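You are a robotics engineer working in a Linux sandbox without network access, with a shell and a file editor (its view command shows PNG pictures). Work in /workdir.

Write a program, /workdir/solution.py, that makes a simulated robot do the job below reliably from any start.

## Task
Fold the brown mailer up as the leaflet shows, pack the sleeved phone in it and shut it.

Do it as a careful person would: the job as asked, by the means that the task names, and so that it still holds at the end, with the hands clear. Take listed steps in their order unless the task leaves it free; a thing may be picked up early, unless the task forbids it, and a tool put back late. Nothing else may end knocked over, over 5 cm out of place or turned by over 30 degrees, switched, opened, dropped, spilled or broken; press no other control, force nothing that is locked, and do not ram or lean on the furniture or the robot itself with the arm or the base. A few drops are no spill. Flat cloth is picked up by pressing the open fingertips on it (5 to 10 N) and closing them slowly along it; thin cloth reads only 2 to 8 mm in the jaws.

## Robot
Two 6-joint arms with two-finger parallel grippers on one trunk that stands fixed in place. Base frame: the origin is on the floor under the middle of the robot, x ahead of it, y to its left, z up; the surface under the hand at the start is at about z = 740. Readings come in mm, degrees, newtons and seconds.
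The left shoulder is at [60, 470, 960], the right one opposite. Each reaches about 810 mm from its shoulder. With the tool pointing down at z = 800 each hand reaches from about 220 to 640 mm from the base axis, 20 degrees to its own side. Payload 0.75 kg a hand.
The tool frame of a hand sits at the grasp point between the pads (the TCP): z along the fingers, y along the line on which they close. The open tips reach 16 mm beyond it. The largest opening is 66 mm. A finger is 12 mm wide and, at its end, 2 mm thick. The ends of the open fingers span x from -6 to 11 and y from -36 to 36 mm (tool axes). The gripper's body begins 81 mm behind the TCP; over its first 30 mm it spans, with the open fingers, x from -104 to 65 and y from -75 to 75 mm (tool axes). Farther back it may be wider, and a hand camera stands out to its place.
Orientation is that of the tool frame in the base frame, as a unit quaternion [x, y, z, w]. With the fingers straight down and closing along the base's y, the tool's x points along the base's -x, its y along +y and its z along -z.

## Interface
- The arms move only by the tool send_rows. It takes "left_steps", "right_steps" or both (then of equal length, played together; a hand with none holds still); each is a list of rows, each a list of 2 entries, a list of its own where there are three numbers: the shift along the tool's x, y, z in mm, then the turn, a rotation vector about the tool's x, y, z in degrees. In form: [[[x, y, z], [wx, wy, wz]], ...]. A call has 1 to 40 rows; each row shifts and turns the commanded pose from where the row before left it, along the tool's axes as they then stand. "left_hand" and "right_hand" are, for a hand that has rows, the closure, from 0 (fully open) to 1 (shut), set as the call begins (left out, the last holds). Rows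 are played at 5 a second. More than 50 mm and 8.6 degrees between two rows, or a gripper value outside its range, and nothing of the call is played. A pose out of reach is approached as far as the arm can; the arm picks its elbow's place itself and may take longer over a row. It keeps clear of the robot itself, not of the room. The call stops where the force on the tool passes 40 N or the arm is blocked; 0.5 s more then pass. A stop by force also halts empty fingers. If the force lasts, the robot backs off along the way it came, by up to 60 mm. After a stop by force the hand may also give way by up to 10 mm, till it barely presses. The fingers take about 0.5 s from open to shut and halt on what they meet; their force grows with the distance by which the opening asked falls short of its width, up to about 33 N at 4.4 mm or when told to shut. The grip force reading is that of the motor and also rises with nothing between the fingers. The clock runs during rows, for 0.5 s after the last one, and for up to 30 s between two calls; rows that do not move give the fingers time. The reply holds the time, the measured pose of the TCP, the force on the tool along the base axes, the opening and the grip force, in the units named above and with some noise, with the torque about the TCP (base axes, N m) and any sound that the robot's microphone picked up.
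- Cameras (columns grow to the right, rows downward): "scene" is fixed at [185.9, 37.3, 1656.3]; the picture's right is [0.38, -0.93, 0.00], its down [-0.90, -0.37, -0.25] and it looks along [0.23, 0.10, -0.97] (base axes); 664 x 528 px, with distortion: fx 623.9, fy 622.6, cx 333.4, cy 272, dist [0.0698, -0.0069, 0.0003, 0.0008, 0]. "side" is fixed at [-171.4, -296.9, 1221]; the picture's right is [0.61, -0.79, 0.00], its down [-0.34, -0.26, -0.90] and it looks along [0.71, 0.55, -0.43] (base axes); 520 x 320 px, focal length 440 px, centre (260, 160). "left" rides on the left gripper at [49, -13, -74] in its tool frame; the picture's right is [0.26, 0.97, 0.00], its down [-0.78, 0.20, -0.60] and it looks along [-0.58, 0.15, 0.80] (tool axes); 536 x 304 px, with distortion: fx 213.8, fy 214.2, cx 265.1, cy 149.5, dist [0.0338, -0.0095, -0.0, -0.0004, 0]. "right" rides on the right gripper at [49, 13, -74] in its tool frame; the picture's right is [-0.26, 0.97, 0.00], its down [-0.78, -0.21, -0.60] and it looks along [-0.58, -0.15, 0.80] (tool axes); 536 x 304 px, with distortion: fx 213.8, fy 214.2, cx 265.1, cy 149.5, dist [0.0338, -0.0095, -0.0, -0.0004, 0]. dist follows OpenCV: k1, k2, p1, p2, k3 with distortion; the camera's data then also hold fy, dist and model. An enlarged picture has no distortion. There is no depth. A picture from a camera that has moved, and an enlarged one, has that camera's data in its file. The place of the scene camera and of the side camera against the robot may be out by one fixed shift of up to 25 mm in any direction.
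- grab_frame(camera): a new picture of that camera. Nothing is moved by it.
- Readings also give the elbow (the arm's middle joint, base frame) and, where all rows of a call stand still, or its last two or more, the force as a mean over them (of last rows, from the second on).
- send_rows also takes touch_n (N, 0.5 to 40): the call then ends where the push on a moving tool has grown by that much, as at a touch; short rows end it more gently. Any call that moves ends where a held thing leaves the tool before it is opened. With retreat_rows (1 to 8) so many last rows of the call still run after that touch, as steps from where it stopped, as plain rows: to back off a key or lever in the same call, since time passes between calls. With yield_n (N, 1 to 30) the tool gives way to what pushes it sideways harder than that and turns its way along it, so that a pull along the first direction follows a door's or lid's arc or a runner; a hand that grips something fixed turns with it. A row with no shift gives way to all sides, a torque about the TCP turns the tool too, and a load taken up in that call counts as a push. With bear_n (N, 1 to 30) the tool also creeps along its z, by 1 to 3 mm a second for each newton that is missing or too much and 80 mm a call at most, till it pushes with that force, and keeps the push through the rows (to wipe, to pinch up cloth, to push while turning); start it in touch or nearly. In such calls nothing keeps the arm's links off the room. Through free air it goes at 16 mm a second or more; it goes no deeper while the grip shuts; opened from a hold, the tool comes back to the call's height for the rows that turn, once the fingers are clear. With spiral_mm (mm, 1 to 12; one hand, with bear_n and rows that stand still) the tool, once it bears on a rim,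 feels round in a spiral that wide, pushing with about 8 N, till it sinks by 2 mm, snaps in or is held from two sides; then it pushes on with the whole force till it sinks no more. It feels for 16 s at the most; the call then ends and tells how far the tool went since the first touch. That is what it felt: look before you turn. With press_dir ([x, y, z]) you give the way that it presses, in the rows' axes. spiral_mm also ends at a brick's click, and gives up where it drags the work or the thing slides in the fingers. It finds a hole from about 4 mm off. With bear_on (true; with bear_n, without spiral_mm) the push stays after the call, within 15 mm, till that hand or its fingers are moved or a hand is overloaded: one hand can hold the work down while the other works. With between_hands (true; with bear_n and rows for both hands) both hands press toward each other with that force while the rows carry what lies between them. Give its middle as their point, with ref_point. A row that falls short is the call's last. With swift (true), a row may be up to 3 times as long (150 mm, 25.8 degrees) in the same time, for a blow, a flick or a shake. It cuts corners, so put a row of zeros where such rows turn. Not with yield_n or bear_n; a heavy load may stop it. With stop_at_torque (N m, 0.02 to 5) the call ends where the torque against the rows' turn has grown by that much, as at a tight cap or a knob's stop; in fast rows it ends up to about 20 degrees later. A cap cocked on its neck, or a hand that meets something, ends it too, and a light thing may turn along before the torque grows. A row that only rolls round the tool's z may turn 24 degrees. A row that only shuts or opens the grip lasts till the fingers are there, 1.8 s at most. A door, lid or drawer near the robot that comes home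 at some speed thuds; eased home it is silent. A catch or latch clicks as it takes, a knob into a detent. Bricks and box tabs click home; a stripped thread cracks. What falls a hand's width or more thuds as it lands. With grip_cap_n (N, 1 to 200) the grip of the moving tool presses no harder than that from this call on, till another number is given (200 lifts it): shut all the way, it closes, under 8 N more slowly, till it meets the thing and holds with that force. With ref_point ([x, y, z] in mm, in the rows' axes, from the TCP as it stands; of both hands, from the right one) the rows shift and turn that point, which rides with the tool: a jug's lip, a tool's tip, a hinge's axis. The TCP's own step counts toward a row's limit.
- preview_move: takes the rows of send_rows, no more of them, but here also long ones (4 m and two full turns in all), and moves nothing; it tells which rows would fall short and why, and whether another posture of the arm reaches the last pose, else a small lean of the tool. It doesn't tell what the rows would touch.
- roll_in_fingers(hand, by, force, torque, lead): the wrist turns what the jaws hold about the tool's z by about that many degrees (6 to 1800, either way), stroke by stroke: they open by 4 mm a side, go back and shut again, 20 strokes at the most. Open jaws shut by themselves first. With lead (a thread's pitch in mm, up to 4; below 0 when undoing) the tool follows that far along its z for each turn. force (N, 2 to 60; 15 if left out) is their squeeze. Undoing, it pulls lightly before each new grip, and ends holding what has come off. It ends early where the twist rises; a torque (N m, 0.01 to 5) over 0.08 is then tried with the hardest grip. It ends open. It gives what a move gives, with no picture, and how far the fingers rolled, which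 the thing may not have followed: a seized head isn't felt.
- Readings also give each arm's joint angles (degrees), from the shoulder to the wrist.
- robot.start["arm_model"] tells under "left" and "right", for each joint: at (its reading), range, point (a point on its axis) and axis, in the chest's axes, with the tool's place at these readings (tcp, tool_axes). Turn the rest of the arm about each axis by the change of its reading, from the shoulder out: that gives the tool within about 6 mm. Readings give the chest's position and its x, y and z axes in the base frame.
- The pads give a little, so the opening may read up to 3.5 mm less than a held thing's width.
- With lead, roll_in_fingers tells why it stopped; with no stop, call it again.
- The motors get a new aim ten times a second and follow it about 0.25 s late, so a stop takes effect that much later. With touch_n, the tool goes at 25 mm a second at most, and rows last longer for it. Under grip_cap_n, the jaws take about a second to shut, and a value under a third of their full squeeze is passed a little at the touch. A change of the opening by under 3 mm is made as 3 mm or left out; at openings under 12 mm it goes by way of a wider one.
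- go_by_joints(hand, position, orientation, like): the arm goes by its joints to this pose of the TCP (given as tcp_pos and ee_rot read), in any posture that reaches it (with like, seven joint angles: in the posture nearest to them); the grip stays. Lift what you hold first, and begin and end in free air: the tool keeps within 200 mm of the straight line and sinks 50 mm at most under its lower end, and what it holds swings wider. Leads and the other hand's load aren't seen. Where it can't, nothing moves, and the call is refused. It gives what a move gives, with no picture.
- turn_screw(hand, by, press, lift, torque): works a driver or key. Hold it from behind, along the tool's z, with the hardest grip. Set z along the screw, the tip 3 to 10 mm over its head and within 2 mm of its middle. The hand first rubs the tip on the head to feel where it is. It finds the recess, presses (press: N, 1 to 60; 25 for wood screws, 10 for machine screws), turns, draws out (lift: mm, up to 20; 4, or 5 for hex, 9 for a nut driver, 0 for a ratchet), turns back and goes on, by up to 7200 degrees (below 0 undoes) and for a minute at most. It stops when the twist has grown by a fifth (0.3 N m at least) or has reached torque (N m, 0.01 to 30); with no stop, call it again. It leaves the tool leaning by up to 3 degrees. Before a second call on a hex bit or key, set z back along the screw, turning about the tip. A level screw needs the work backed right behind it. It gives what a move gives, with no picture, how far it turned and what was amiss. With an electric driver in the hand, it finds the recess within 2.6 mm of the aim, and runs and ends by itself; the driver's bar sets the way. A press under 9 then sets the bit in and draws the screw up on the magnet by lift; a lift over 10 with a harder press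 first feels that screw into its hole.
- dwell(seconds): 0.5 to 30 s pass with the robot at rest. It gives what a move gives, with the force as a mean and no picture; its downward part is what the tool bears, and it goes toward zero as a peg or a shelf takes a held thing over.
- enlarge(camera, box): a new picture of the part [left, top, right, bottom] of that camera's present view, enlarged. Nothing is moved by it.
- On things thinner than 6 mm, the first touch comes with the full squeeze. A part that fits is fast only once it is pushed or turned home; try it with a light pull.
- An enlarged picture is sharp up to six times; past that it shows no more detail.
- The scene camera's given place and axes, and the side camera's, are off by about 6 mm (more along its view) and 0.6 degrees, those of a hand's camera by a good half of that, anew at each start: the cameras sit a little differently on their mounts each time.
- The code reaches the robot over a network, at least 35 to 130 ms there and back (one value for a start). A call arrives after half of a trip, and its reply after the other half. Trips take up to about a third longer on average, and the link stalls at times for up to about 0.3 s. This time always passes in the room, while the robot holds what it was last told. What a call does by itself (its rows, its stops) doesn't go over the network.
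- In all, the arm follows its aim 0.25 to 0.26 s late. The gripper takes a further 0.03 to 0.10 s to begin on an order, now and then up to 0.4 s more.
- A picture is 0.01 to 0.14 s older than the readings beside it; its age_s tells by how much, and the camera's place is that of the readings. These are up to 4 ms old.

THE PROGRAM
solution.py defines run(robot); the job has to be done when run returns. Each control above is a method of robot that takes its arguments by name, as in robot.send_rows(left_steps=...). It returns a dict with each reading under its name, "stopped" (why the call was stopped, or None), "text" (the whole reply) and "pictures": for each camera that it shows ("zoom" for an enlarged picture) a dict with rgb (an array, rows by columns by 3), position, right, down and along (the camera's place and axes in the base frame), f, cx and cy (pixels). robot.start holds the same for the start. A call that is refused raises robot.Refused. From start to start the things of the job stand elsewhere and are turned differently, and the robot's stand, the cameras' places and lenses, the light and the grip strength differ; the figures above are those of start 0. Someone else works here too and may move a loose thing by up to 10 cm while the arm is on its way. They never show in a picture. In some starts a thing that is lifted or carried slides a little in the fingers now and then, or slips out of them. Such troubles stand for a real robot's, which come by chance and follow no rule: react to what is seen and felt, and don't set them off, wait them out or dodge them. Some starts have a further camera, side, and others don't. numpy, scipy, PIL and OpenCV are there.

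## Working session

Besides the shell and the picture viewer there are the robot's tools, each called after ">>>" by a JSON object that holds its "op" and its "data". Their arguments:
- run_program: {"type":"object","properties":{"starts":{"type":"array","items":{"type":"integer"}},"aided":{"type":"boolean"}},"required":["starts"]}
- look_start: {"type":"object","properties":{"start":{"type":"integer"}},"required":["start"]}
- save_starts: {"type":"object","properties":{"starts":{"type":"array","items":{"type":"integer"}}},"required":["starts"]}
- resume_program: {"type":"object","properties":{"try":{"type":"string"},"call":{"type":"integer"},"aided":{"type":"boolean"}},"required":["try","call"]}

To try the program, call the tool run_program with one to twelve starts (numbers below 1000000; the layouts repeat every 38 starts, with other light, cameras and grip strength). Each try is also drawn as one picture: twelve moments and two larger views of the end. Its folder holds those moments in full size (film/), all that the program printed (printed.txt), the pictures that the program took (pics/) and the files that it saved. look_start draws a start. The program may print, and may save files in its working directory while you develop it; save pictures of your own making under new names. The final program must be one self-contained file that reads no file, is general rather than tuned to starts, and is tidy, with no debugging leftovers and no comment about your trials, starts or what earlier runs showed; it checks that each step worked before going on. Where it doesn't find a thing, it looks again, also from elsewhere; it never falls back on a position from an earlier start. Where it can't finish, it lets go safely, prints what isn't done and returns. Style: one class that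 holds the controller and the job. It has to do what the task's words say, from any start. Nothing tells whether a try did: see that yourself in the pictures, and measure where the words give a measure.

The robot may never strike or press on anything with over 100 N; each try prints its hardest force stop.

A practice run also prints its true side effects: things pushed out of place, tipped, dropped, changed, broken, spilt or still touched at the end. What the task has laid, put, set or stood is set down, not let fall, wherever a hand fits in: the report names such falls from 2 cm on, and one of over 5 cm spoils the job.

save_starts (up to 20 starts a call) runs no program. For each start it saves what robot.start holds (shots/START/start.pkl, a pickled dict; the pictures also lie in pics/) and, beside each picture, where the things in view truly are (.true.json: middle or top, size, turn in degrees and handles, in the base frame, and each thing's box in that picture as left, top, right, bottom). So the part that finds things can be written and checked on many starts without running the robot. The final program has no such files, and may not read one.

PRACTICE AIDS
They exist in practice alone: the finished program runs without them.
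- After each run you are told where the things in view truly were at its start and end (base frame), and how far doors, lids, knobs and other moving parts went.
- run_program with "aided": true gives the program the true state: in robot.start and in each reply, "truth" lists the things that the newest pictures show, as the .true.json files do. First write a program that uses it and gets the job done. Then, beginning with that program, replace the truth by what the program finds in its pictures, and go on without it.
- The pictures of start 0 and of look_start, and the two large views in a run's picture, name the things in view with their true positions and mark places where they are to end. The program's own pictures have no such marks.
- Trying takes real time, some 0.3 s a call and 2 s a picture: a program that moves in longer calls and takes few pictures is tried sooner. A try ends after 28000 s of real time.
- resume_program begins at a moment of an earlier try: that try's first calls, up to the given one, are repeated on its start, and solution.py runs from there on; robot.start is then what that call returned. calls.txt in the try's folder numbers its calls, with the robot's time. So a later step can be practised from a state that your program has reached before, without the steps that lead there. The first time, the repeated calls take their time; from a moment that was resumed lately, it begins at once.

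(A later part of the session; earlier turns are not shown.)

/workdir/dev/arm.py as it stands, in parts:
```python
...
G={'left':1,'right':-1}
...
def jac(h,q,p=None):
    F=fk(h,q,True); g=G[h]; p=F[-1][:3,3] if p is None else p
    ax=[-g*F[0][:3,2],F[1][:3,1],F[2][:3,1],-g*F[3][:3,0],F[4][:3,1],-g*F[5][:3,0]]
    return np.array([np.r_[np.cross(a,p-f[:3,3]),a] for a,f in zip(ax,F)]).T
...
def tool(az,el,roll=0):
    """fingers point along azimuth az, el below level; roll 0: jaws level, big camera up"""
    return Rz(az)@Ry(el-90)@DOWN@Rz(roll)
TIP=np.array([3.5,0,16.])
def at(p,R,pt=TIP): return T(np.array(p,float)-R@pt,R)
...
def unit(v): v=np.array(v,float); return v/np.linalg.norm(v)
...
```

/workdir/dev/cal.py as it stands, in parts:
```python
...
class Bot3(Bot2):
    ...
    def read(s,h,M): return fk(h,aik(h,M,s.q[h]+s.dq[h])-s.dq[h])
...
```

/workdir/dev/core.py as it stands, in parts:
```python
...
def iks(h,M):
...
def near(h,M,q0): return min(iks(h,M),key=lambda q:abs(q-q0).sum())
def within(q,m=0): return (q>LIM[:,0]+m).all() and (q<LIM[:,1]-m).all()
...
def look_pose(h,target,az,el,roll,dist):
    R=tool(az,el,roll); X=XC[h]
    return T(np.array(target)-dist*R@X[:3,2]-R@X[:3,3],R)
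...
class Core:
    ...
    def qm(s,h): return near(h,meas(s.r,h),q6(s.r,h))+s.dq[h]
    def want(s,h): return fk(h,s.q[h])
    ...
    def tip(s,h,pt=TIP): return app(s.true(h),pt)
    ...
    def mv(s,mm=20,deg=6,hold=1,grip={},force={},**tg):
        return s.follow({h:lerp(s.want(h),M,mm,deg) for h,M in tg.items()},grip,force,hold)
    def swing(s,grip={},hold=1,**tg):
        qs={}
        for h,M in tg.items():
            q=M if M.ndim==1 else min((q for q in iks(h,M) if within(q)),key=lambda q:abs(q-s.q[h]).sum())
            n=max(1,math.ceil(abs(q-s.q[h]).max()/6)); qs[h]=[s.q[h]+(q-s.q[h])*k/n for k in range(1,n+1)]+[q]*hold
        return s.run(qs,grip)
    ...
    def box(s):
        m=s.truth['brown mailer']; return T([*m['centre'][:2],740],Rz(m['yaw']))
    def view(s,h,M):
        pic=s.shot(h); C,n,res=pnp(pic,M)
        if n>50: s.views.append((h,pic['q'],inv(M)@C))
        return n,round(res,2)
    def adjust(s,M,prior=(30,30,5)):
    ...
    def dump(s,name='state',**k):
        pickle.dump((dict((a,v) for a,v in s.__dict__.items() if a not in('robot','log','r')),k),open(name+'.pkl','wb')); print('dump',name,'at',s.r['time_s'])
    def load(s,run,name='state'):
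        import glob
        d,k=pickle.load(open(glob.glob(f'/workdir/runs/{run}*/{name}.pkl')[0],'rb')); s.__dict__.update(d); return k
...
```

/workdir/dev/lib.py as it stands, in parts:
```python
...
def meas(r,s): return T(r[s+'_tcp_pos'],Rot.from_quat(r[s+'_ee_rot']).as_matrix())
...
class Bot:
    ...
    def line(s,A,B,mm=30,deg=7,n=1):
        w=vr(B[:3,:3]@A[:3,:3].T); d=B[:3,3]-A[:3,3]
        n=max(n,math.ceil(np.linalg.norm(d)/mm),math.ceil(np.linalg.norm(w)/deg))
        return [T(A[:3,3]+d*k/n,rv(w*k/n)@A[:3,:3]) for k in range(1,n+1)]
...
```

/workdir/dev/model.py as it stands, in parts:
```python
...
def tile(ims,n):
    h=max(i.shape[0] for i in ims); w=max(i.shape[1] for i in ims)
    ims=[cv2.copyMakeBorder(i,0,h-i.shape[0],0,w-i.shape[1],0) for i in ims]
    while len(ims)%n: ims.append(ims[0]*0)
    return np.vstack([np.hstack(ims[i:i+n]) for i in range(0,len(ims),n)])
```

```bash
cd /workdir && python3 - <<'EOF'
import sys; sys.path.insert(0,'dev')
from core import *
d,k=pickle.load(open('runs/013_start25/state.pkl','rb'))
M=T([374,25,740],Rz(-91)); P=lambda x,y,z:app(M,[x,y,z])
np.set_printoptions(precision=2)
i=0
for h in SIDES:
    g=G[h]
    for x,y,az,el,roll,dd in [(60,60,40,90,0,200),(70,20,50,85,-90,200),(60,0,0,70,0,200),(70,40,60,65,-50,200),(90,20,100,65,-30,200),(70,20,90,65,40,200),(50,20,50,70,110,200)]:
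        v=look_pose(h,P(-g*x,y,0),-g*az,el,g*roll,dd); q=d['views'][i][1]; i+=1
        print(h,fk(h,q)[:3,3]-v[:3,3],vr(fk(h,q)[:3,:3]@v[:3,:3].T),q-near(h,v,q))
s=pickle.load(open('shots/25/start.pkl','rb'))
for h in SIDES: print(meas(s,h)[:3,3],vr(meas(s,h)[:3,:3]@DOWN.T),q6(s,h))
EOF
head -c 1500 runs/013_start25/calls.txt
```

```text
left [ 1.52 -1.54  7.02] [-0.94 -0.5   0.13] [-0.12 -0.92  0.13  0.29 -0.25 -0.13]
left [ 0.93 -3.37  6.39] [-0.86 -0.36 -0.2 ] [ 0.05 -0.52 -0.33  0.23 -0.07 -0.25]
left [ 1.05 -3.12  5.61] [-0.99 -0.44  0.26] [ 0.06 -0.62 -0.1  -0.26 -0.2   0.59]
left [-0.27 -3.19  4.97] [-0.73 -0.15 -0.  ] [ 0.18 -0.55 -0.13  0.83  0.06 -0.49]
left [ 0.76 -4.71  6.03] [-1.03 -0.58 -0.11] [ 0.27 -0.7  -0.06  1.08  0.03 -0.73]
left [ 0.15 -4.37  6.03] [-1.01 -0.21 -0.24] [ 0.16 -0.54 -0.16  1.09  0.4  -0.76]
left [-0.77 -2.35  5.55] [-0.97 -0.13  0.25] [ 0.06 -0.74  0.25  0.99 -0.23 -0.34]
right [2.19 1.46 6.31] [ 0.64 -0.83 -0.15] [ 0.01 -0.74  0.07 -0.3  -0.34  0.29]
right [2.76 0.57 7.39] [ 0.25 -0.68  0.11] [-0.05 -0.57 -0.37 -0.48  0.37 -0.01]
right [2.67 1.68 5.02] [ 0.38 -0.7   0.01] [-0.03 -0.38 -0.24 -0.67  0.14  0.32]
right [2.99 1.44 3.03] [ 0.07 -0.47 -0.14] [-0.05 -0.1  -0.51 -1.12  0.27  1.  ]
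right [4.08 2.43 6.16] [ 0.47 -0.73  0.1 ] [-0.05 -0.51 -0.6  -0.3   0.23  0.18]
right [1.57 1.52 7.76] [ 0.47 -0.59  0.33] [-0.01 -0.86 -0.13 -0.05  0.36 -0.16]
right [2.21 0.72 3.12] [ 0.31 -0.36 -0.15] [-0.1  -0.19 -0.24 -0.09 -0.05  0.11]
[ 280.    74.6 1066.3] [0.8  0.34 0.  ] [60.9 20.1 61.3  0.  99.5 60.8]
[ 369.8 -196.  1029.3] [-0.46  0.46  0.11] [41.5 11.  81.7  0.  87.9 41.3]
1 2.4 s send_rows
2 5.6 s send_rows
3 5.7 s grab_frame
4 9.9 s send_rows
5 10.0 s grab_frame
6 13.3 s send_rows
7 13.3 s grab_frame
8 16.6 s send_rows
9 16.6 s grab_frame
10 21.3 s send_rows
11 21.4 s grab_frame
12 24.6 s send_rows
13 24.7 s grab_frame
14 27.2 s send_rows
15 27.2 s grab_frame
16 31.9 s send_rows
17 35.3 s send_rows
18 35.4 s grab_frame
19 39.6 s send_rows
20 39.7 s grab_frame
21 42.5 s send_rows
22 42.6 s grab_frame
23 45.4 s send_rows
24 45.5 s grab_frame
25 50.3 s send_rows
26 50.4 s grab_frame
27 53.7 s send_rows
28 53.7 s grab_frame
29 56.2 s send_rows
30 56.3 s grab_frame
31 60.7 s send_rows
```

```bash
cd /workdir && cat >> dev/core.py <<'EOF'
def jump(s,h,M):
    q=M if M.ndim==1 else min((q for q in iks(h,M) if within(q)),key=lambda q:abs(q-s.q[h]).sum()); C=fk(h,q-s.dq[h])
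    s.r=s.robot.go_by_joints(hand=h,position=C[:3,3].tolist(),orientation=Rot.from_matrix(C[:3,:3]).as_quat().tolist(),like=np.insert(q-s.dq[h],2,0).tolist())
    s.cmd[h]=C; s.q[h]=q; s.dir[h][:]=0; s.force[h]=np.zeros(3)
Core.jump=jump
EOF
cp solution.py dev/exp14.py
cat > solution.py <<'EOF'
import sys; sys.path.insert(0,'/workdir/dev')
from core import *
def run(robot):
    b=Core(robot); M=b.box(); P=lambda x,y,z:app(M,[x,y,z])
    park={h:T([300,G[h]*330,960],tool(-G[h]*40,75)) for h in SIDES}
    for h in SIDES: b.jump(h,park[h])
    for h in SIDES:
        g=G[h]
        for x,y,az,el,roll,d in [(60,60,40,90,0,200),(70,20,50,85,-90,200),(60,0,0,70,0,200),(70,40,60,65,-50,200),(90,20,100,65,-30,200),(70,20,90,65,40,200),(50,20,50,70,110,200)]:
            b.swing(**{h:look_pose(h,P(-g*x,y,0),-g*az,el,g*roll,d)},hold=3); print(b.view(h,M),b.tip(h)-app(b.want(h),TIP),np.round(b.qm(h)-b.q[h],2).tolist(),b.dir[h])
        b.swing(**{h:park[h]})
    M=b.adjust(M,(.3,.3,.3))
    print(M[:3,3],vr(M[:3,:3]))
    b.dump(M=M,park=park)
EOF
```

```text
(no output)
```

>>> {"op": "run_program", "data": {"starts": [25], "aided": true}}

```text
start 25: the program ran to its end; ended at 62 s after 32 calls; force stops 0; side effects: none; picture: runs/015_start25/film.png
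truly, at the start (base frame, mm): brown mailer middle [374.0, 25.0, 741.0], turned -91.0 degrees; sleeved phone middle [375.0, -280.0, 756.0], turned -137.0 degrees; brown mailer inside top [378.0, 25.0, 743.0], turned -91.0 degrees; brown mailer right inner wall middle [370.0, -142.0, 741.0], turned to 0.0 degrees (shut 90.0, open 0.0); brown mailer right wall top middle [371.0, -117.0, 741.0], turned to 0.0 degrees (shut 90.0, open 0.0); blue parts tray middle [375.0, -280.0, 745.0], turned -137.0 degrees; brown mailer right outer wall middle [371.0, -91.0, 741.0], turned to 0.0 degrees (shut 90.0, open 0.0); brown mailer right front ear middle [296.0, -86.0, 741.0], turned to -0.0 degrees (shut 90.0, open 0.0); brown mailer right back ear middle [446.0, -90.0, 741.0], turned to 0.0 degrees (shut 90.0, open 0.0); brown mailer front wall middle [298.0, 27.0, 741.0], turned to 0.0 degrees (shut 90.0, open 0.0); brown mailer left front ear middle [301.0, 140.0, 741.0], turned to -0.0 degrees (shut 90.0, open 0.0); brown mailer left outer wall middle [377.0, 141.0, 741.0], turned to 0.0 degrees (shut 90.0, open 0.0); brown mailer left wall top middle [377.0, 167.0, 741.0], turned to 0.0 degrees (shut 90.0, open 0.0); brown mailer right lid wing middle [525.0, -76.0, 741.0], turned to 0.0 degrees (shut 90.0, open 0.0); brown mailer left inner wall middle [378.0, 192.0, 741.0], turned to 0.0 degrees (shut 90.0, open 0.0); brown mailer back wall middle [451.0, 23.0, 741.0], turned to -0.0 degrees (shut 90.0, open 0.0)
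truly, at the end (base frame, mm): brown mailer middle [374.0, 25.0, 741.0], turned -91.0 degrees; sleeved phone middle [375.0, -280.0, 756.0], turned -137.0 degrees; brown mailer inside top [378.0, 25.0, 743.0], turned -91.0 degrees; blue parts tray middle [375.0, -280.0, 745.0], turned -137.0 degrees; brown mailer left inner wall middle [378.0, 192.0, 741.0], turned to 0.0 degrees (shut 90.0, open 0.0); brown mailer left wall top middle [377.0, 167.0, 741.0], turned to 0.0 degrees (shut 90.0, open 0.0); brown mailer left front ear middle [301.0, 140.0, 741.0], turned to -0.0 degrees (shut 90.0, open 0.0); brown mailer right inner wall middle [370.0, -142.0, 741.0], turned to 0.0 degrees (shut 90.0, open 0.0); brown mailer left outer wall middle [377.0, 141.0, 741.0], turned to 0.0 degrees (shut 90.0, open 0.0); brown mailer right wall top middle [371.0, -117.0, 741.0], turned to 0.0 degrees (shut 90.0, open 0.0); brown mailer right front ear middle [296.0, -86.0, 741.0], turned to -0.0 degrees (shut 90.0, open 0.0); brown mailer left back ear middle [452.0, 136.0, 741.0], turned to 0.0 degrees (shut 90.0, open 0.0); brown mailer right outer wall middle [371.0, -91.0, 741.0], turned to 0.0 degrees (shut 90.0, open 0.0); brown mailer right back ear middle [446.0, -90.0, 741.0], turned to 0.0 degrees (shut 90.0, open 0.0); brown mailer front wall middle [298.0, 27.0, 741.0], turned to 0.0 degrees (shut 90.0, open 0.0); brown mailer left lid wing middle [530.0, 119.0, 741.0], turned to 0.0 degrees (shut 90.0, open 0.0)
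truly, parts that move: brown mailer right inner wall turns from 90 (shut) to 0 (open) degrees: 0 at the start, 0 to 0 on the way, 0 at the end; brown mailer right wall top turns from 90 (shut) to 0 (open) degrees: 0 at the start, 0 to 0 on the way, 0 at the end; brown mailer right outer wall turns from 90 (shut) to 0 (open) degrees: 0 at the start, 0 to 0 on the way, 0 at the end; brown mailer right front ear turns from 90 (shut) to 0 (open) degrees: -0 at the start, -0 to -0 on the way, -0 at the end; brown mailer right back ear turns from 90 (shut) to 0 (open) degrees: 0 at the start, 0 to 0 on the way, 0 at the end; brown mailer front wall turns from 90 (shut) to 0 (open) degrees: 0 at the start, 0 to 0 on the way, 0 at the end; brown mailer left front ear turns from 90 (shut) to 0 (open) degrees: -0 at the start, -0 to -0 on the way, -0 at the end; brown mailer left outer wall turns from 90 (shut) to 0 (open) degrees: 0 at the start, 0 to 0 on the way, 0 at the end
(196, np.float64(0.12)) [-2.2  1.1 -1.8] [0.0, 0.05, 0.32, 0.26, 0.03, 0.1] [ 1.  1. -1. -1.  1.  1.]
(150, np.float64(0.1)) [-0.1  1.  -3.6] [-0.06, 0.4, -0.0, 0.03, -0.04, -0.15] [ 1.  1. -1. -1. -1.  1.]
(169, np.float64(0.16)) [-0.3  1.3 -3.9] [-0.06, 0.43, 0.11, 0.0, -0.26, 0.19] [ 1. -1.  1. -1. -1. -1.]
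(187, np.float64(0.11)) [-0.7  1.6 -5. ] [-0.19, 0.67, -0.04, 1.03, 0.06, -1.0] [-1. -1.  1.  1. -1. -1.]
(234, np.float64(0.15)) [-0.4  1.3 -1.7] [-0.04, 0.12, 0.18, -0.09, -0.23, 0.26] [-1.  1. -1.  1.  1. -1.]
(236, np.float64(0.14)) [-2.4  2.1 -2.2] [-0.16, 0.05, 0.45, 0.23, 0.04, -0.5] [-1.  1. -1. -1.  1. -1.]
(220, np.float64(0.13)) [-1.1  2.6 -5.6] [-0.18, 0.53, 0.18, 0.16, -0.01, -0.35] [ 1. -1. -1. -1. -1.  1.]
(213, np.float64(0.2)) [ 1.  -1.5 -2.5] [-0.19, 0.29, -0.03, 0.03, -0.01, -0.34] [ 1.  1. -1. -1.  1.  1.]
(179, np.float64(0.11)) [-1.3 -1.1 -3.7] [0.03, 0.52, -0.27, 0.1, 0.47, -0.09] [ 1.  1. -1. -1.  1.  1.]
(197, np.float64(0.16)) [-0.3 -0.9 -6.4] [0.0, 0.88, -0.29, -0.0, 0.01, -0.02] [ 1. -1.  1. -1. -1. -1.]
(205, np.float64(0.09)) [-1.1 -2.7 -5. ] [0.0, 0.49, 0.08, -0.59, 0.21, 0.54] [-1. -1.  1.  1. -1. -1.]
(242, np.float64(0.13)) [ 0.  -0.2 -2.1] [0.1, 0.31, -0.11, -0.33, -0.17, 0.31] [-1.  1.  1.  1.  1. -1.]
(294, np.float64(0.15)) [-0.5 -2.  -3.4] [-0.18, 0.38, 0.02, -0.02, 0.13, -0.44] [-1.  1. -1. -1.  1. -1.]
(242, np.float64(0.13)) [-0.6 -2.5 -5.6] [-0.06, 0.52, 0.14, -0.32, -0.04, 0.38] [ 1. -1. -1. -1. -1.  1.]
cal 0.58 [0.43, 0.93, -1.08, -3.37, 2.0, 0.76, -1.17, -0.91, 1.68, 0.28, 0.18, 0.13, -0.57, -0.51, 0.16, 2.87, -0.15, 0.8, 1.1, 1.15, -0.24, 0.18, 0.1, 0.08, -0.9, -0.57, -0.12]
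[373.4  25.9 740. ] [ -0.   -0.  -91.1]
dump state at 62.2
```

```bash
cd /workdir && cp solution.py dev/exp15_survey.py && cat > solution.py <<'EOF'
import sys; sys.path.insert(0,'/workdir/dev')
from core import *
def run(robot):
    b=Core(robot); rng=np.random.default_rng(int(robot.start['left_tcp_pos'][0]))
    park={h:T([300,G[h]*330,960],tool(-G[h]*40,75)) for h in SIDES}
    for h in SIDES: b.jump(h,park[h])
    L=[]
    def log(kind):
        for h in SIDES: L.append(dict(h=h,kind=kind,qc=near(h,b.cmd[h],b.q[h]),q=b.qm(h),want=b.q[h].copy(),dir=b.dir[h].copy(),F=np.array(b.r[h+'_ft_force']),Mo=np.array(b.r[h+'_moment'])))
    def pick(h):
        while True:
            g=G[h]; M=at([rng.uniform(270,420),g*rng.uniform(20,250),rng.uniform(830,900)],tool(-g*rng.uniform(30,120),rng.uniform(40,90),rng.uniform(-90,90)))
            try: q=iks(h,M)[0]
            except Short: continue
            if within(q,30) and q[4]>15 and q[2]>35 and g*fk(h,q,True)[4][1,3]>130 and g*app(M,[0,0,-90])[1]>120: return q
    for i in range(14):
        b.swing(**{h:pick(h) for h in SIDES},hold=2); log('swing')
        for j in range(7):
            d={h:rng.normal(size=3) for h in SIDES}; mm=rng.choice([2,6,15]); n=rng.choice([1,3,6])
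            try: b.mv(**{h:T(b.want(h)[:3,3]+unit(d[h])*mm,b.want(h)[:3,:3]) for h in SIDES},mm=mm/n+.01,hold=2)
            except Short: continue
            log((mm,n))
    pickle.dump(L,open('L.pkl','wb'))
EOF
```

```text
(no output)
```

>>> {"op": "run_program", "data": {"starts": [25,28,7]}}

```text
start 25: the program ran to its end; ended at 218 s after 114 calls; force stops 0; side effects: none; picture: runs/016_start25/film.png
truly, at the start (base frame, mm): brown mailer middle [374.0, 25.0, 741.0], turned -91.0 degrees; sleeved phone middle [375.0, -280.0, 756.0], turned -137.0 degrees; brown mailer inside top [378.0, 25.0, 743.0], turned -91.0 degrees; brown mailer right inner wall middle [370.0, -142.0, 741.0], turned to 0.0 degrees (shut 90.0, open 0.0); brown mailer right wall top middle [371.0, -117.0, 741.0], turned to 0.0 degrees (shut 90.0, open 0.0); blue parts tray middle [375.0, -280.0, 745.0], turned -137.0 degrees; brown mailer right outer wall middle [371.0, -91.0, 741.0], turned to 0.0 degrees (shut 90.0, open 0.0); brown mailer right front ear middle [296.0, -86.0, 741.0], turned to -0.0 degrees (shut 90.0, open 0.0); brown mailer right back ear middle [446.0, -90.0, 741.0], turned to 0.0 degrees (shut 90.0, open 0.0); brown mailer front wall middle [298.0, 27.0, 741.0], turned to 0.0 degrees (shut 90.0, open 0.0); brown mailer left front ear middle [301.0, 140.0, 741.0], turned to -0.0 degrees (shut 90.0, open 0.0); brown mailer left outer wall middle [377.0, 141.0, 741.0], turned to 0.0 degrees (shut 90.0, open 0.0); brown mailer left wall top middle [377.0, 167.0, 741.0], turned to 0.0 degrees (shut 90.0, open 0.0); brown mailer right lid wing middle [525.0, -76.0, 741.0], turned to 0.0 degrees (shut 90.0, open 0.0); brown mailer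 left inner wall middle [378.0, 192.0, 741.0], turned to 0.0 degrees (shut 90.0, open 0.0); brown mailer back wall middle [451.0, 23.0, 741.0], turned to -0.0 degrees (shut 90.0, open 0.0)
truly, at the end (base frame, mm): brown mailer middle [374.0, 25.0, 741.0], turned -91.0 degrees; sleeved phone middle [375.0, -280.0, 756.0], turned -137.0 degrees; brown mailer inside top [378.0, 25.0, 743.0], turned -91.0 degrees; blue parts tray middle [375.0, -280.0, 745.0], turned -137.0 degrees; brown mailer right inner wall middle [370.0, -142.0, 741.0], turned to 0.0 degrees (shut 90.0, open 0.0); brown mailer right wall top middle [371.0, -117.0, 741.0], turned to 0.0 degrees (shut 90.0, open 0.0); brown mailer right back ear middle [446.0, -90.0, 741.0], turned to 0.0 degrees (shut 90.0, open 0.0); brown mailer left inner wall middle [378.0, 192.0, 741.0], turned to 0.0 degrees (shut 90.0, open 0.0); brown mailer right outer wall middle [371.0, -91.0, 741.0], turned to 0.0 degrees (shut 90.0, open 0.0); brown mailer left wall top middle [377.0, 167.0, 741.0], turned to 0.0 degrees (shut 90.0, open 0.0); brown mailer left outer wall middle [377.0, 141.0, 741.0], turned to 0.0 degrees (shut 90.0, open 0.0); brown mailer left front ear middle [301.0, 140.0, 741.0], turned to -0.0 degrees (shut 90.0, open 0.0); brown mailer right lid wing middle [525.0, -76.0, 741.0], turned to 0.0 degrees (shut 90.0, open 0.0); brown mailer right front ear middle [296.0, -86.0, 741.0], turned to -0.0 degrees (shut 90.0, open 0.0); brown mailer left back ear middle [452.0, 136.0, 741.0], turned to 0.0 degrees (shut 90.0, open 0.0); brown mailer back wall middle [451.0, 23.0, 741.0], turned to -0.0 degrees (shut 90.0, open 0.0)
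truly, parts that move: brown mailer right inner wall turns from 90 (shut) to 0 (open) degrees: 0 at the start, 0 to 0 on the way, 0 at the end; brown mailer right wall top turns from 90 (shut) to 0 (open) degrees: 0 at the start, 0 to 0 on the way, 0 at the end; brown mailer right outer wall turns from 90 (shut) to 0 (open) degrees: 0 at the start, 0 to 0 on the way, 0 at the end; brown mailer right front ear turns from 90 (shut) to 0 (open) degrees: -0 at the start, -0 to -0 on the way, -0 at the end; brown mailer right back ear turns from 90 (shut) to 0 (open) degrees: 0 at the start, 0 to 0 on the way, 0 at the end; brown mailer front wall turns from 90 (shut) to 0 (open) degrees: 0 at the start, 0 to 0 on the way, 0 at the end; brown mailer left front ear turns from 90 (shut) to 0 (open) degrees: -0 at the start, -0 to -0 on the way, -0 at the end; brown mailer left outer wall turns from 90 (shut) to 0 (open) degrees: 0 at the start, 0 to 0 on the way, 0 at the end

start 28: the program ran to its end; ended at 256 s after 115 calls; force stops 0; side effects: none; picture: runs/016_start28/film.png
truly, at the start (base frame, mm): brown mailer middle [325.0, 264.0, 741.0], turned -98.0 degrees; sleeved phone middle [348.0, -41.0, 756.0], turned -91.0 degrees; brown mailer inside top [328.0, 264.0, 743.0], turned -98.0 degrees; brown mailer right inner wall middle [300.0, 99.0, 741.0], turned to 0.0 degrees (shut 90.0, open 0.0); brown mailer right wall top middle [304.0, 124.0, 741.0], turned to 0.0 degrees (shut 90.0, open 0.0); blue parts tray middle [348.0, -41.0, 745.0], turned -91.0 degrees; brown mailer right outer wall middle [307.0, 150.0, 741.0], turned to 0.0 degrees (shut 90.0, open 0.0); brown mailer right front ear middle [233.0, 164.0, 741.0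], turned to -0.0 degrees (shut 90.0, open 0.0); brown mailer right back ear middle [382.0, 142.0, 741.0], turned to 0.0 degrees (shut 90.0, open 0.0); brown mailer right lid wing middle [462.0, 145.0, 741.0], turned to 0.0 degrees (shut 90.0, open 0.0); brown mailer front wall middle [249.0, 276.0, 741.0], turned to 0.0 degrees (shut 90.0, open 0.0); brown mailer left inner wall middle [349.0, 430.0, 741.0], turned to 0.0 degrees (shut 90.0, open 0.0); brown mailer back wall middle [400.0, 253.0, 741.0], turned to -0.0 degrees (shut 90.0, open 0.0); brown mailer left wall top middle [345.0, 405.0, 741.0], turned to 0.0 degrees (shut 90.0, open 0.0); brown mailer left front ear middle [267.0, 387.0, 741.0], turned to -0.0 degrees (shut 90.0, open 0.0); brown mailer left outer wall middle [342.0, 379.0, 741.0], turned to 0.0 degrees (shut 90.0, open 0.0)
truly, at the end (base frame, mm): brown mailer middle [325.0, 264.0, 741.0], turned -98.0 degrees; sleeved phone middle [348.0, -41.0, 756.0], turned -91.0 degrees; brown mailer inside top [328.0, 264.0, 743.0], turned -98.0 degrees; brown mailer right back ear middle [382.0, 142.0, 741.0], turned to 0.0 degrees (shut 90.0, open 0.0); brown mailer right outer wall middle [307.0, 150.0, 741.0], turned to 0.0 degrees (shut 90.0, open 0.0); brown mailer right wall top middle [304.0, 124.0, 741.0], turned to 0.0 degrees (shut 90.0, open 0.0); brown mailer back wall middle [400.0, 253.0, 741.0], turned to -0.0 degrees (shut 90.0, open 0.0); brown mailer right inner wall middle [300.0, 99.0, 741.0], turned to 0.0 degrees (shut 90.0, open 0.0); brown mailer right lid wing middle [462.0, 145.0, 741.0], turned to 0.0 degrees (shut 90.0, open 0.0); brown mailer right front ear middle [233.0, 164.0, 741.0], turned to -0.0 degrees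 (shut 90.0, open 0.0); brown mailer lid middle [474.0, 242.0, 741.0], turned to -0.0 degrees (shut 90.0, open 0.0); brown mailer front wall middle [249.0, 276.0, 741.0], turned to 0.0 degrees (shut 90.0, open 0.0); brown mailer tuck flap middle [545.0, 231.0, 741.0], turned to -0.0 degrees (shut 90.0, open 0.0); brown mailer left back ear middle [416.0, 365.0, 741.0], turned to 0.0 degrees (shut 90.0, open 0.0); brown mailer left outer wall middle [342.0, 379.0, 741.0], turned to 0.0 degrees (shut 90.0, open 0.0); brown mailer left lid wing middle [491.0, 339.0, 741.0], turned to 0.0 degrees (shut 90.0, open 0.0)
truly, parts that move: brown mailer right inner wall turns from 90 (shut) to 0 (open) degrees: 0 at the start, 0 to 0 on the way, 0 at the end; brown mailer right wall top turns from 90 (shut) to 0 (open) degrees: 0 at the start, 0 to 0 on the way, 0 at the end; brown mailer right outer wall turns from 90 (shut) to 0 (open) degrees: 0 at the start, 0 to 0 on the way, 0 at the end; brown mailer right front ear turns from 90 (shut) to 0 (open) degrees: -0 at the start, -0 to -0 on the way, -0 at the end; brown mailer right back ear turns from 90 (shut) to 0 (open) degrees: 0 at the start, 0 to 0 on the way, 0 at the end; brown mailer right lid wing turns from 90 (shut) to 0 (open) degrees: 0 at the start, 0 to 0 on the way, 0 at the end; brown mailer front wall turns from 90 (shut) to 0 (open) degrees: 0 at the start, 0 to 0 on the way, 0 at the end; brown mailer left inner wall turns from 90 (shut) to 0 (open) degrees: 0 at the start, 0 to 0 on the way, 0 at the end

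start 7: the program ran to its end; ended at 258 s after 115 calls; force stops 0; side effects: none; picture: runs/016_start7/film.png
truly, at the start (base frame, mm): brown mailer middle [423.0, 119.0, 741.0], turned -81.0 degrees; sleeved phone middle [518.0, -166.0, 756.0], turned -71.0 degrees; brown mailer inside top [427.0, 120.0, 743.0], turned -81.0 degrees; brown mailer left front ear middle [332.0, 220.0, 741.0], turned to -0.0 degrees (shut 90.0, open 0.0); brown mailer left outer wall middle [406.0, 234.0, 741.0], turned to 0.0 degrees (shut 90.0, open 0.0); brown mailer left wall top middle [402.0, 259.0, 741.0], turned to 0.0 degrees (shut 90.0, open 0.0); brown mailer left inner wall middle [398.0, 284.0, 741.0], turned to 0.0 degrees (shut 90.0, open 0.0); brown mailer front wall middle [348.0, 108.0, 741.0], turned to 0.0 degrees (shut 90.0, open 0.0); brown mailer left back ear middle [481.0, 242.0, 741.0], turned to 0.0 degrees (shut 90.0, open 0.0); brown mailer back wall middle [499.0, 130.0, 741.0], turned to -0.0 degrees (shut 90.0, open 0.0); brown mailer right front ear middle [366.0, -4.0, 741.0], turned to -0.0 degrees (shut 90.0, open 0.0); brown mailer right inner wall middle [448.0, -46.0, 741.0], turned to 0.0 degrees (shut 90.0, open 0.0); brown mailer left lid wing middle [560.0, 239.0, 741.0], turned to 0.0 degrees (shut 90.0, open 0.0); brown mailer right wall top middle [444.0, -21.0, 741.0], turned to 0.0 degrees (shut 90.0, open 0.0); brown mailer right outer wall middle [441.0, 4.0, 741.0], turned to 0.0 degrees (shut 90.0, open 0.0); brown mailer lid middle [573.0, 142.0, 741.0], turned to -0.0 degrees (shut 90.0, open 0.0)
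truly, at the end (base frame, mm): brown mailer middle [423.0, 119.0, 741.0], turned -81.0 degrees; sleeved phone middle [518.0, -166.0, 756.0], turned -71.0 degrees; brown mailer inside top [427.0, 120.0, 743.0], turned -81.0 degrees; brown mailer front wall middle [348.0, 108.0, 741.0], turned to 0.0 degrees (shut 90.0, open 0.0); brown mailer back wall middle [499.0, 130.0, 741.0], turned to -0.0 degrees (shut 90.0, open 0.0); brown mailer left outer wall middle [406.0, 234.0, 741.0], turned to 0.0 degrees (shut 90.0, open 0.0); brown mailer left front ear middle [332.0, 220.0, 741.0], turned to -0.0 degrees (shut 90.0, open 0.0); brown mailer right outer wall middle [441.0, 4.0, 741.0], turned to 0.0 degrees (shut 90.0, open 0.0); brown mailer left wall top middle [402.0, 259.0, 741.0], turned to 0.0 degrees (shut 90.0, open 0.0); brown mailer right front ear middle [366.0, -4.0, 741.0], turned to -0.0 degrees (shut 90.0, open 0.0); brown mailer left back ear middle [481.0, 242.0, 741.0], turned to 0.0 degrees (shut 90.0, open 0.0); brown mailer right wall top middle [444.0, -21.0, 741.0], turned to 0.0 degrees (shut 90.0, open 0.0); brown mailer left inner wall middle [398.0, 284.0, 741.0], turned to 0.0 degrees (shut 90.0, open 0.0); brown mailer right back ear middle [515.0, 18.0, 741.0], turned to 0.0 degrees (shut 90.0, open 0.0); brown mailer lid middle [573.0, 142.0, 741.0], turned to -0.0 degrees (shut 90.0, open 0.0); brown mailer right inner wall middle [448.0, -46.0, 741.0], turned to 0.0 degrees (shut 90.0, open 0.0)
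truly, parts that move: brown mailer left front ear turns from 90 (shut) to 0 (open) degrees: -0 at the start, -0 to -0 on the way, -0 at the end; brown mailer left outer wall turns from 90 (shut) to 0 (open) degrees: 0 at the start, 0 to 0 on the way, 0 at the end; brown mailer left wall top turns from 90 (shut) to 0 (open) degrees: 0 at the start, 0 to 0 on the way, 0 at the end; brown mailer left inner wall turns from 90 (shut) to 0 (open) degrees: 0 at the start, 0 to 0 on the way, 0 at the end; brown mailer front wall turns from 90 (shut) to 0 (open) degrees: 0 at the start, 0 to 0 on the way, 0 at the end; brown mailer left back ear turns from 90 (shut) to 0 (open) degrees: 0 at the start, 0 to 0 on the way, 0 at the end; brown mailer back wall turns from 90 (shut) to 0 (open) degrees: -0 at the start, -0 to -0 on the way, -0 at the end; brown mailer right front ear turns from 90 (shut) to 0 (open) degrees: -0 at the start, -0 to -0 on the way, -0 at the end
```

```bash
cd /workdir && cat > dev/t_fr.py <<'EOF'
from core import *
np.set_printoptions(precision=3,linewidth=200)
import matplotlib; matplotlib.use('Agg'); import matplotlib.pyplot as plt
def grav(h,q):
    F=fk(h,q,True); J=lambda p:jac(h,q,p)[2]/1000
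    a=J(F[2][:3,3]); a[2:]=0; b=J(F[4][:3,3]); b[3:]=0
    return np.c_[a,b,J(app(F[6],[0,0,-120])),J(app(F[6],[50,0,-120]))-J(app(F[6],[0,0,-120]))]
fig,ax=plt.subplots(2,6,figsize=(22,8))
for st in (25,28,7):
  L=pickle.load(open(f'/workdir/runs/016_start{st}/L.pkl','rb'))
  for h in SIDES:
    l=[x for x in L if x['h']==h]
    e=np.array([x['q']-x['qc'] for x in l]); tau=np.array([(jac(h,x['q'])*np.array([.001]*3+[1]*3)[:,None]).T@np.r_[x['F'],x['Mo']] for x in l]); Gv=np.array([grav(h,x['q']) for x in l]); d=np.array([x['dir'] for x in l])
    print(st,h)
    for j in range(6):
        A=np.c_[tau[:,j],Gv[:,j],np.ones(len(l))]; c=np.linalg.lstsq(A,e[:,j],rcond=1e-6)[0]; print('  j',j+1,'kp %.1f'%np.degrees(1/c[0]),c[1:],'res %.3f'%(A@c-e[:,j]).std(),'track %.3f'%np.array([x['q'][j]-x['want'][j] for x in l]).std(),'mean %.2f'%np.array([x['q'][j]-x['want'][j] for x in l]).mean())
        ax[0,j].scatter(Gv[:,j,2] if j else range(len(l)),e[:,j],c=d[:,j],s=8,cmap='coolwarm')
        ax[1,j].scatter(Gv[:,j,2] if j else range(len(l)),tau[:,j],c=d[:,j],s=8,cmap='coolwarm')
plt.tight_layout(); plt.savefig('/workdir/v.png',dpi=80)
EOF
cd dev && python3 t_fr.py
```

```text
Traceback (most recent call last):
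  File "/workdir/dev/t_fr.py", line 3, in <module>
    import matplotlib; matplotlib.use('Agg'); import matplotlib.pyplot as plt
    ^^^^^^^^^^^^^^^^^
ModuleNotFoundError: No module named 'matplotlib'
```

```bash
cd /workdir && cat > dev/plot.py <<'EOF'
import numpy as np, cv2
def plot(series,w=320,h=260,title=''):
    """series: list of (x,y,colour or array of colours, line?)"""
    X=np.concatenate([np.ravel(s[0]) for s in series]).astype(float); Y=np.concatenate([np.ravel(s[1]) for s in series]).astype(float)
    x0,x1,y0,y1=X.min(),X.max()+1e-9,Y.min(),Y.max()+1e-9; im=np.full((h,w,3),255,np.uint8)
    px=lambda x,y:(int(40+(x-x0)/(x1-x0)*(w-50)),int(h-20-(y-y0)/(y1-y0)*(h-40)))
    for k in range(5):
        x=x0+(x1-x0)*k/4; y=y0+(y1-y0)*k/4
        cv2.line(im,px(x,y0),px(x,y1),(225,225,225)); cv2.line(im,px(x0,y),px(x1,y),(225,225,225))
        cv2.putText(im,'%.3g'%x,(px(x,y0)[0]-14,h-5),0,.35,(0,0,0)); cv2.putText(im,'%.3g'%y,(1,px(x0,y)[1]+3),0,.35,(0,0,0))
    for s in series:
        c=np.broadcast_to(np.array(s[2]),(len(s[0]),3)); P=[px(x,y) for x,y in zip(s[0],s[1])]
        for p,k in zip(P,c): cv2.circle(im,p,2,[int(v) for v in k],-1)
        if len(s)>3: cv2.polylines(im,[np.array(P)],False,[int(v) for v in c[0]])
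    cv2.putText(im,title,(45,12),0,.45,(0,0,0)); return im
EOF
cd dev && python3 - <<'EOF'
s=open('t_fr.py').read()
s=s.replace("import matplotlib; matplotlib.use('Agg'); import matplotlib.pyplot as plt","from plot import plot").replace("fig,ax=plt.subplots(2,6,figsize=(22,8))","S=[[] for i in range(12)]")
s=s[:s.index("        ax[0,j]")]+"""        col=np.c_[(1-d[:,j])*127,d[:,j]*0,(1+d[:,j])*127]; X=Gv[:,j,2] if j else np.arange(len(l))
        S[j].append((X,e[:,j],col)); S[6+j].append((X,tau[:,j],col))
cv2.imwrite('/workdir/v.png',tile([plot(s) for s in S],6))
"""
open('t_fr.py','w').write(s)
EOF
python3 t_fr.py
```

```text
25 left
  j 1 kp 578.5 [0.    0.    0.    0.    0.061] res 0.182 track 0.147 mean 0.07
  j 2 kp 143.3 [ 0.373 -4.04   2.301 -0.827  0.318] res 0.794 track 0.222 mean 0.27
  j 3 kp 246.8 [ 0.    -2.444 -0.444  0.227 -0.357] res 0.217 track 0.204 mean 0.07
  j 4 kp 3085.9 [-0.     0.    -3.112  0.458 -0.114] res 0.199 track 0.184 mean -0.16
  j 5 kp -1689.5 [ 0.     0.    -4.243 -1.361  0.011] res 0.254 track 0.195 mean -0.06
  j 6 kp 80.7 [-0.    -0.    -0.    -2.166  0.119] res 0.306 track 0.278 mean 0.08
25 right
  j 1 kp 673.0 [0.    0.    0.    0.    0.082] res 0.201 track 0.126 mean 0.07
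  j 2 kp 83.2 [-3.441  7.47  -4.07   2.204  1.321] res 0.795 track 0.263 mean 0.33
  j 3 kp 239.5 [-0.     1.662  1.231 -0.283  0.783] res 0.231 track 0.223 mean -0.19
  j 4 kp -419.3 [-0.     0.    -9.188  1.345 -0.068] res 0.262 track 0.246 mean -0.26
  j 5 kp -21115.2 [-0.    -0.    -5.405 -0.033  0.106] res 0.292 track 0.243 mean 0.10
  j 6 kp -66.4 [-0.     0.     0.     3.543  0.196] res 0.320 track 0.295 mean 0.22
28 left
  j 1 kp 319.0 [0.    0.    0.    0.    0.072] res 0.191 track 0.128 mean 0.07
  j 2 kp 82.1 [-3.722 -1.72   4.123  1.87   1.339] res 0.823 track 0.260 mean 0.32
  j 3 kp 234.0 [-0.    -1.637  2.288 -2.798  0.49 ] res 0.218 track 0.206 mean -0.07
  j 4 kp -112.0 [  0.      0.    -12.496  -2.866  -0.179] res 0.390 track 0.400 mean -0.28
  j 5 kp -1647.3 [-0.     0.    -9.132  2.031  0.028] res 0.311 track 0.283 mean 0.09
  j 6 kp 89.6 [ 0.     0.    -0.     6.404  0.268] res 0.435 track 0.403 mean 0.29
28 right
  j 1 kp 848.3 [0.    0.    0.    0.    0.061] res 0.138 track 0.102 mean 0.04
  j 2 kp 79.6 [-4.069 -2.462  6.615 -1.979  2.005] res 0.707 track 0.261 mean 0.30
  j 3 kp 238.5 [ 0.    -3.462  0.307 -0.094 -0.137] res 0.203 track 0.183 mean 0.29
  j 4 kp 556.8 [-0.     0.    18.252  3.619 -0.041] res 0.474 track 0.492 mean 0.07
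  j 5 kp -780.4 [ 0.     0.    -2.75   0.734 -0.204] res 0.242 track 0.221 mean -0.18
  j 6 kp 18.2 [-0.     0.    -0.    -0.155 -0.088] res 0.573 track 0.566 mean -0.09
7 left
  j 1 kp 426.1 [ 0.     0.     0.     0.    -0.036] res 0.193 track 0.115 mean -0.03
  j 2 kp 116.2 [11.903 -1.704 -7.571  0.817 -1.141] res 0.817 track 0.262 mean 0.34
  j 3 kp 248.5 [ 0.     8.598 -9.434  2.205 -0.347] res 0.196 track 0.196 mean -0.14
  j 4 kp -224.6 [  0.      0.    -13.78    3.002  -0.038] res 0.380 track 0.433 mean -0.16
  j 5 kp 6843.7 [-0.    -0.    -0.329  2.003  0.161] res 0.275 track 0.216 mean 0.16
  j 6 kp -42.9 [-0.    -0.    -0.    -3.513  0.134] res 0.471 track 0.431 mean 0.13
7 right
  j 1 kp 648.1 [0.    0.    0.    0.    0.006] res 0.189 track 0.120 mean 0.02
  j 2 kp 142.4 [-11.796  39.284 -31.66   -3.418   2.106] res 0.811 track 0.297 mean 0.52
  j 3 kp 244.5 [ 0.     0.776 -1.632 -1.33   0.067] res 0.178 track 0.156 mean -0.03
  j 4 kp -5940.6 [ 0.    -0.    -4.965  1.864 -0.   ] res 0.234 track 0.235 mean -0.10
  j 5 kp 4467.7 [-0.     0.    -0.603 -0.986 -0.088] res 0.248 track 0.194 mean -0.14
  j 6 kp 71.2 [ 0.     0.    -0.    -3.989 -0.063] res 0.295 track 0.288 mean -0.05
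```

View /workdir/v.png

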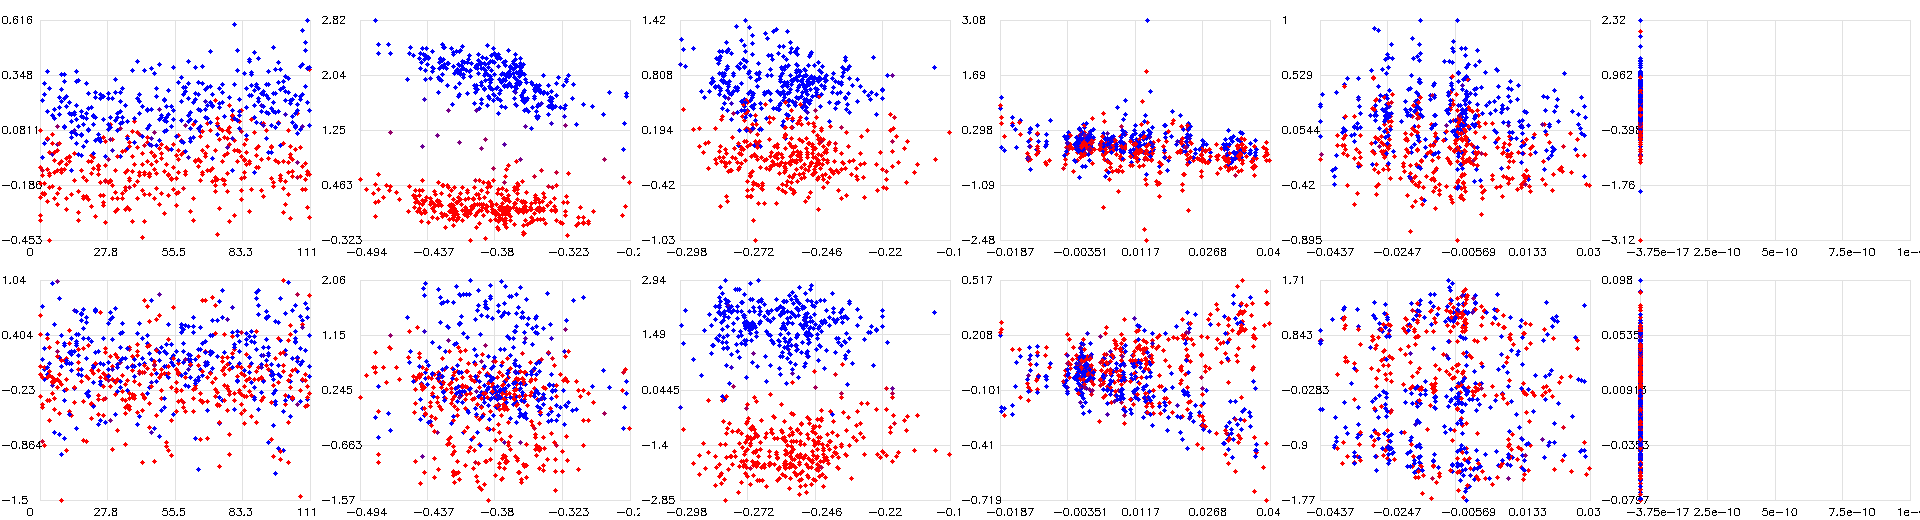

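```bash
cd /workdir/dev && cat > t_fr2.py <<'EOF'
from core import *
from plot import plot
ims=[]
for st,h in ((25,'left'),(28,'right'),(7,'left')):
    L=pickle.load(open(f'/workdir/runs/016_start{st}/L.pkl','rb')); l=[x for x in L if x['h']==h]
    e=np.array([x['q']-x['want'] for x in l]); d=np.array([x['dir'] for x in l]); n=np.arange(len(l))
    for j in range(6): ims.append(plot([(n,e[:,j],(200,200,200),1),(n,e[:,j],np.c_[(1-d[:,j])*127,d[:,j]*0,(1+d[:,j])*127])],w=640,h=170,title=f'{st} j{j+1}'))
cv2.imwrite('/workdir/v.png',tile([ims[6*(i%3)+i//3] for i in range(18)],3))
EOF
python3 t_fr2.py
```

```text
(no output)
```

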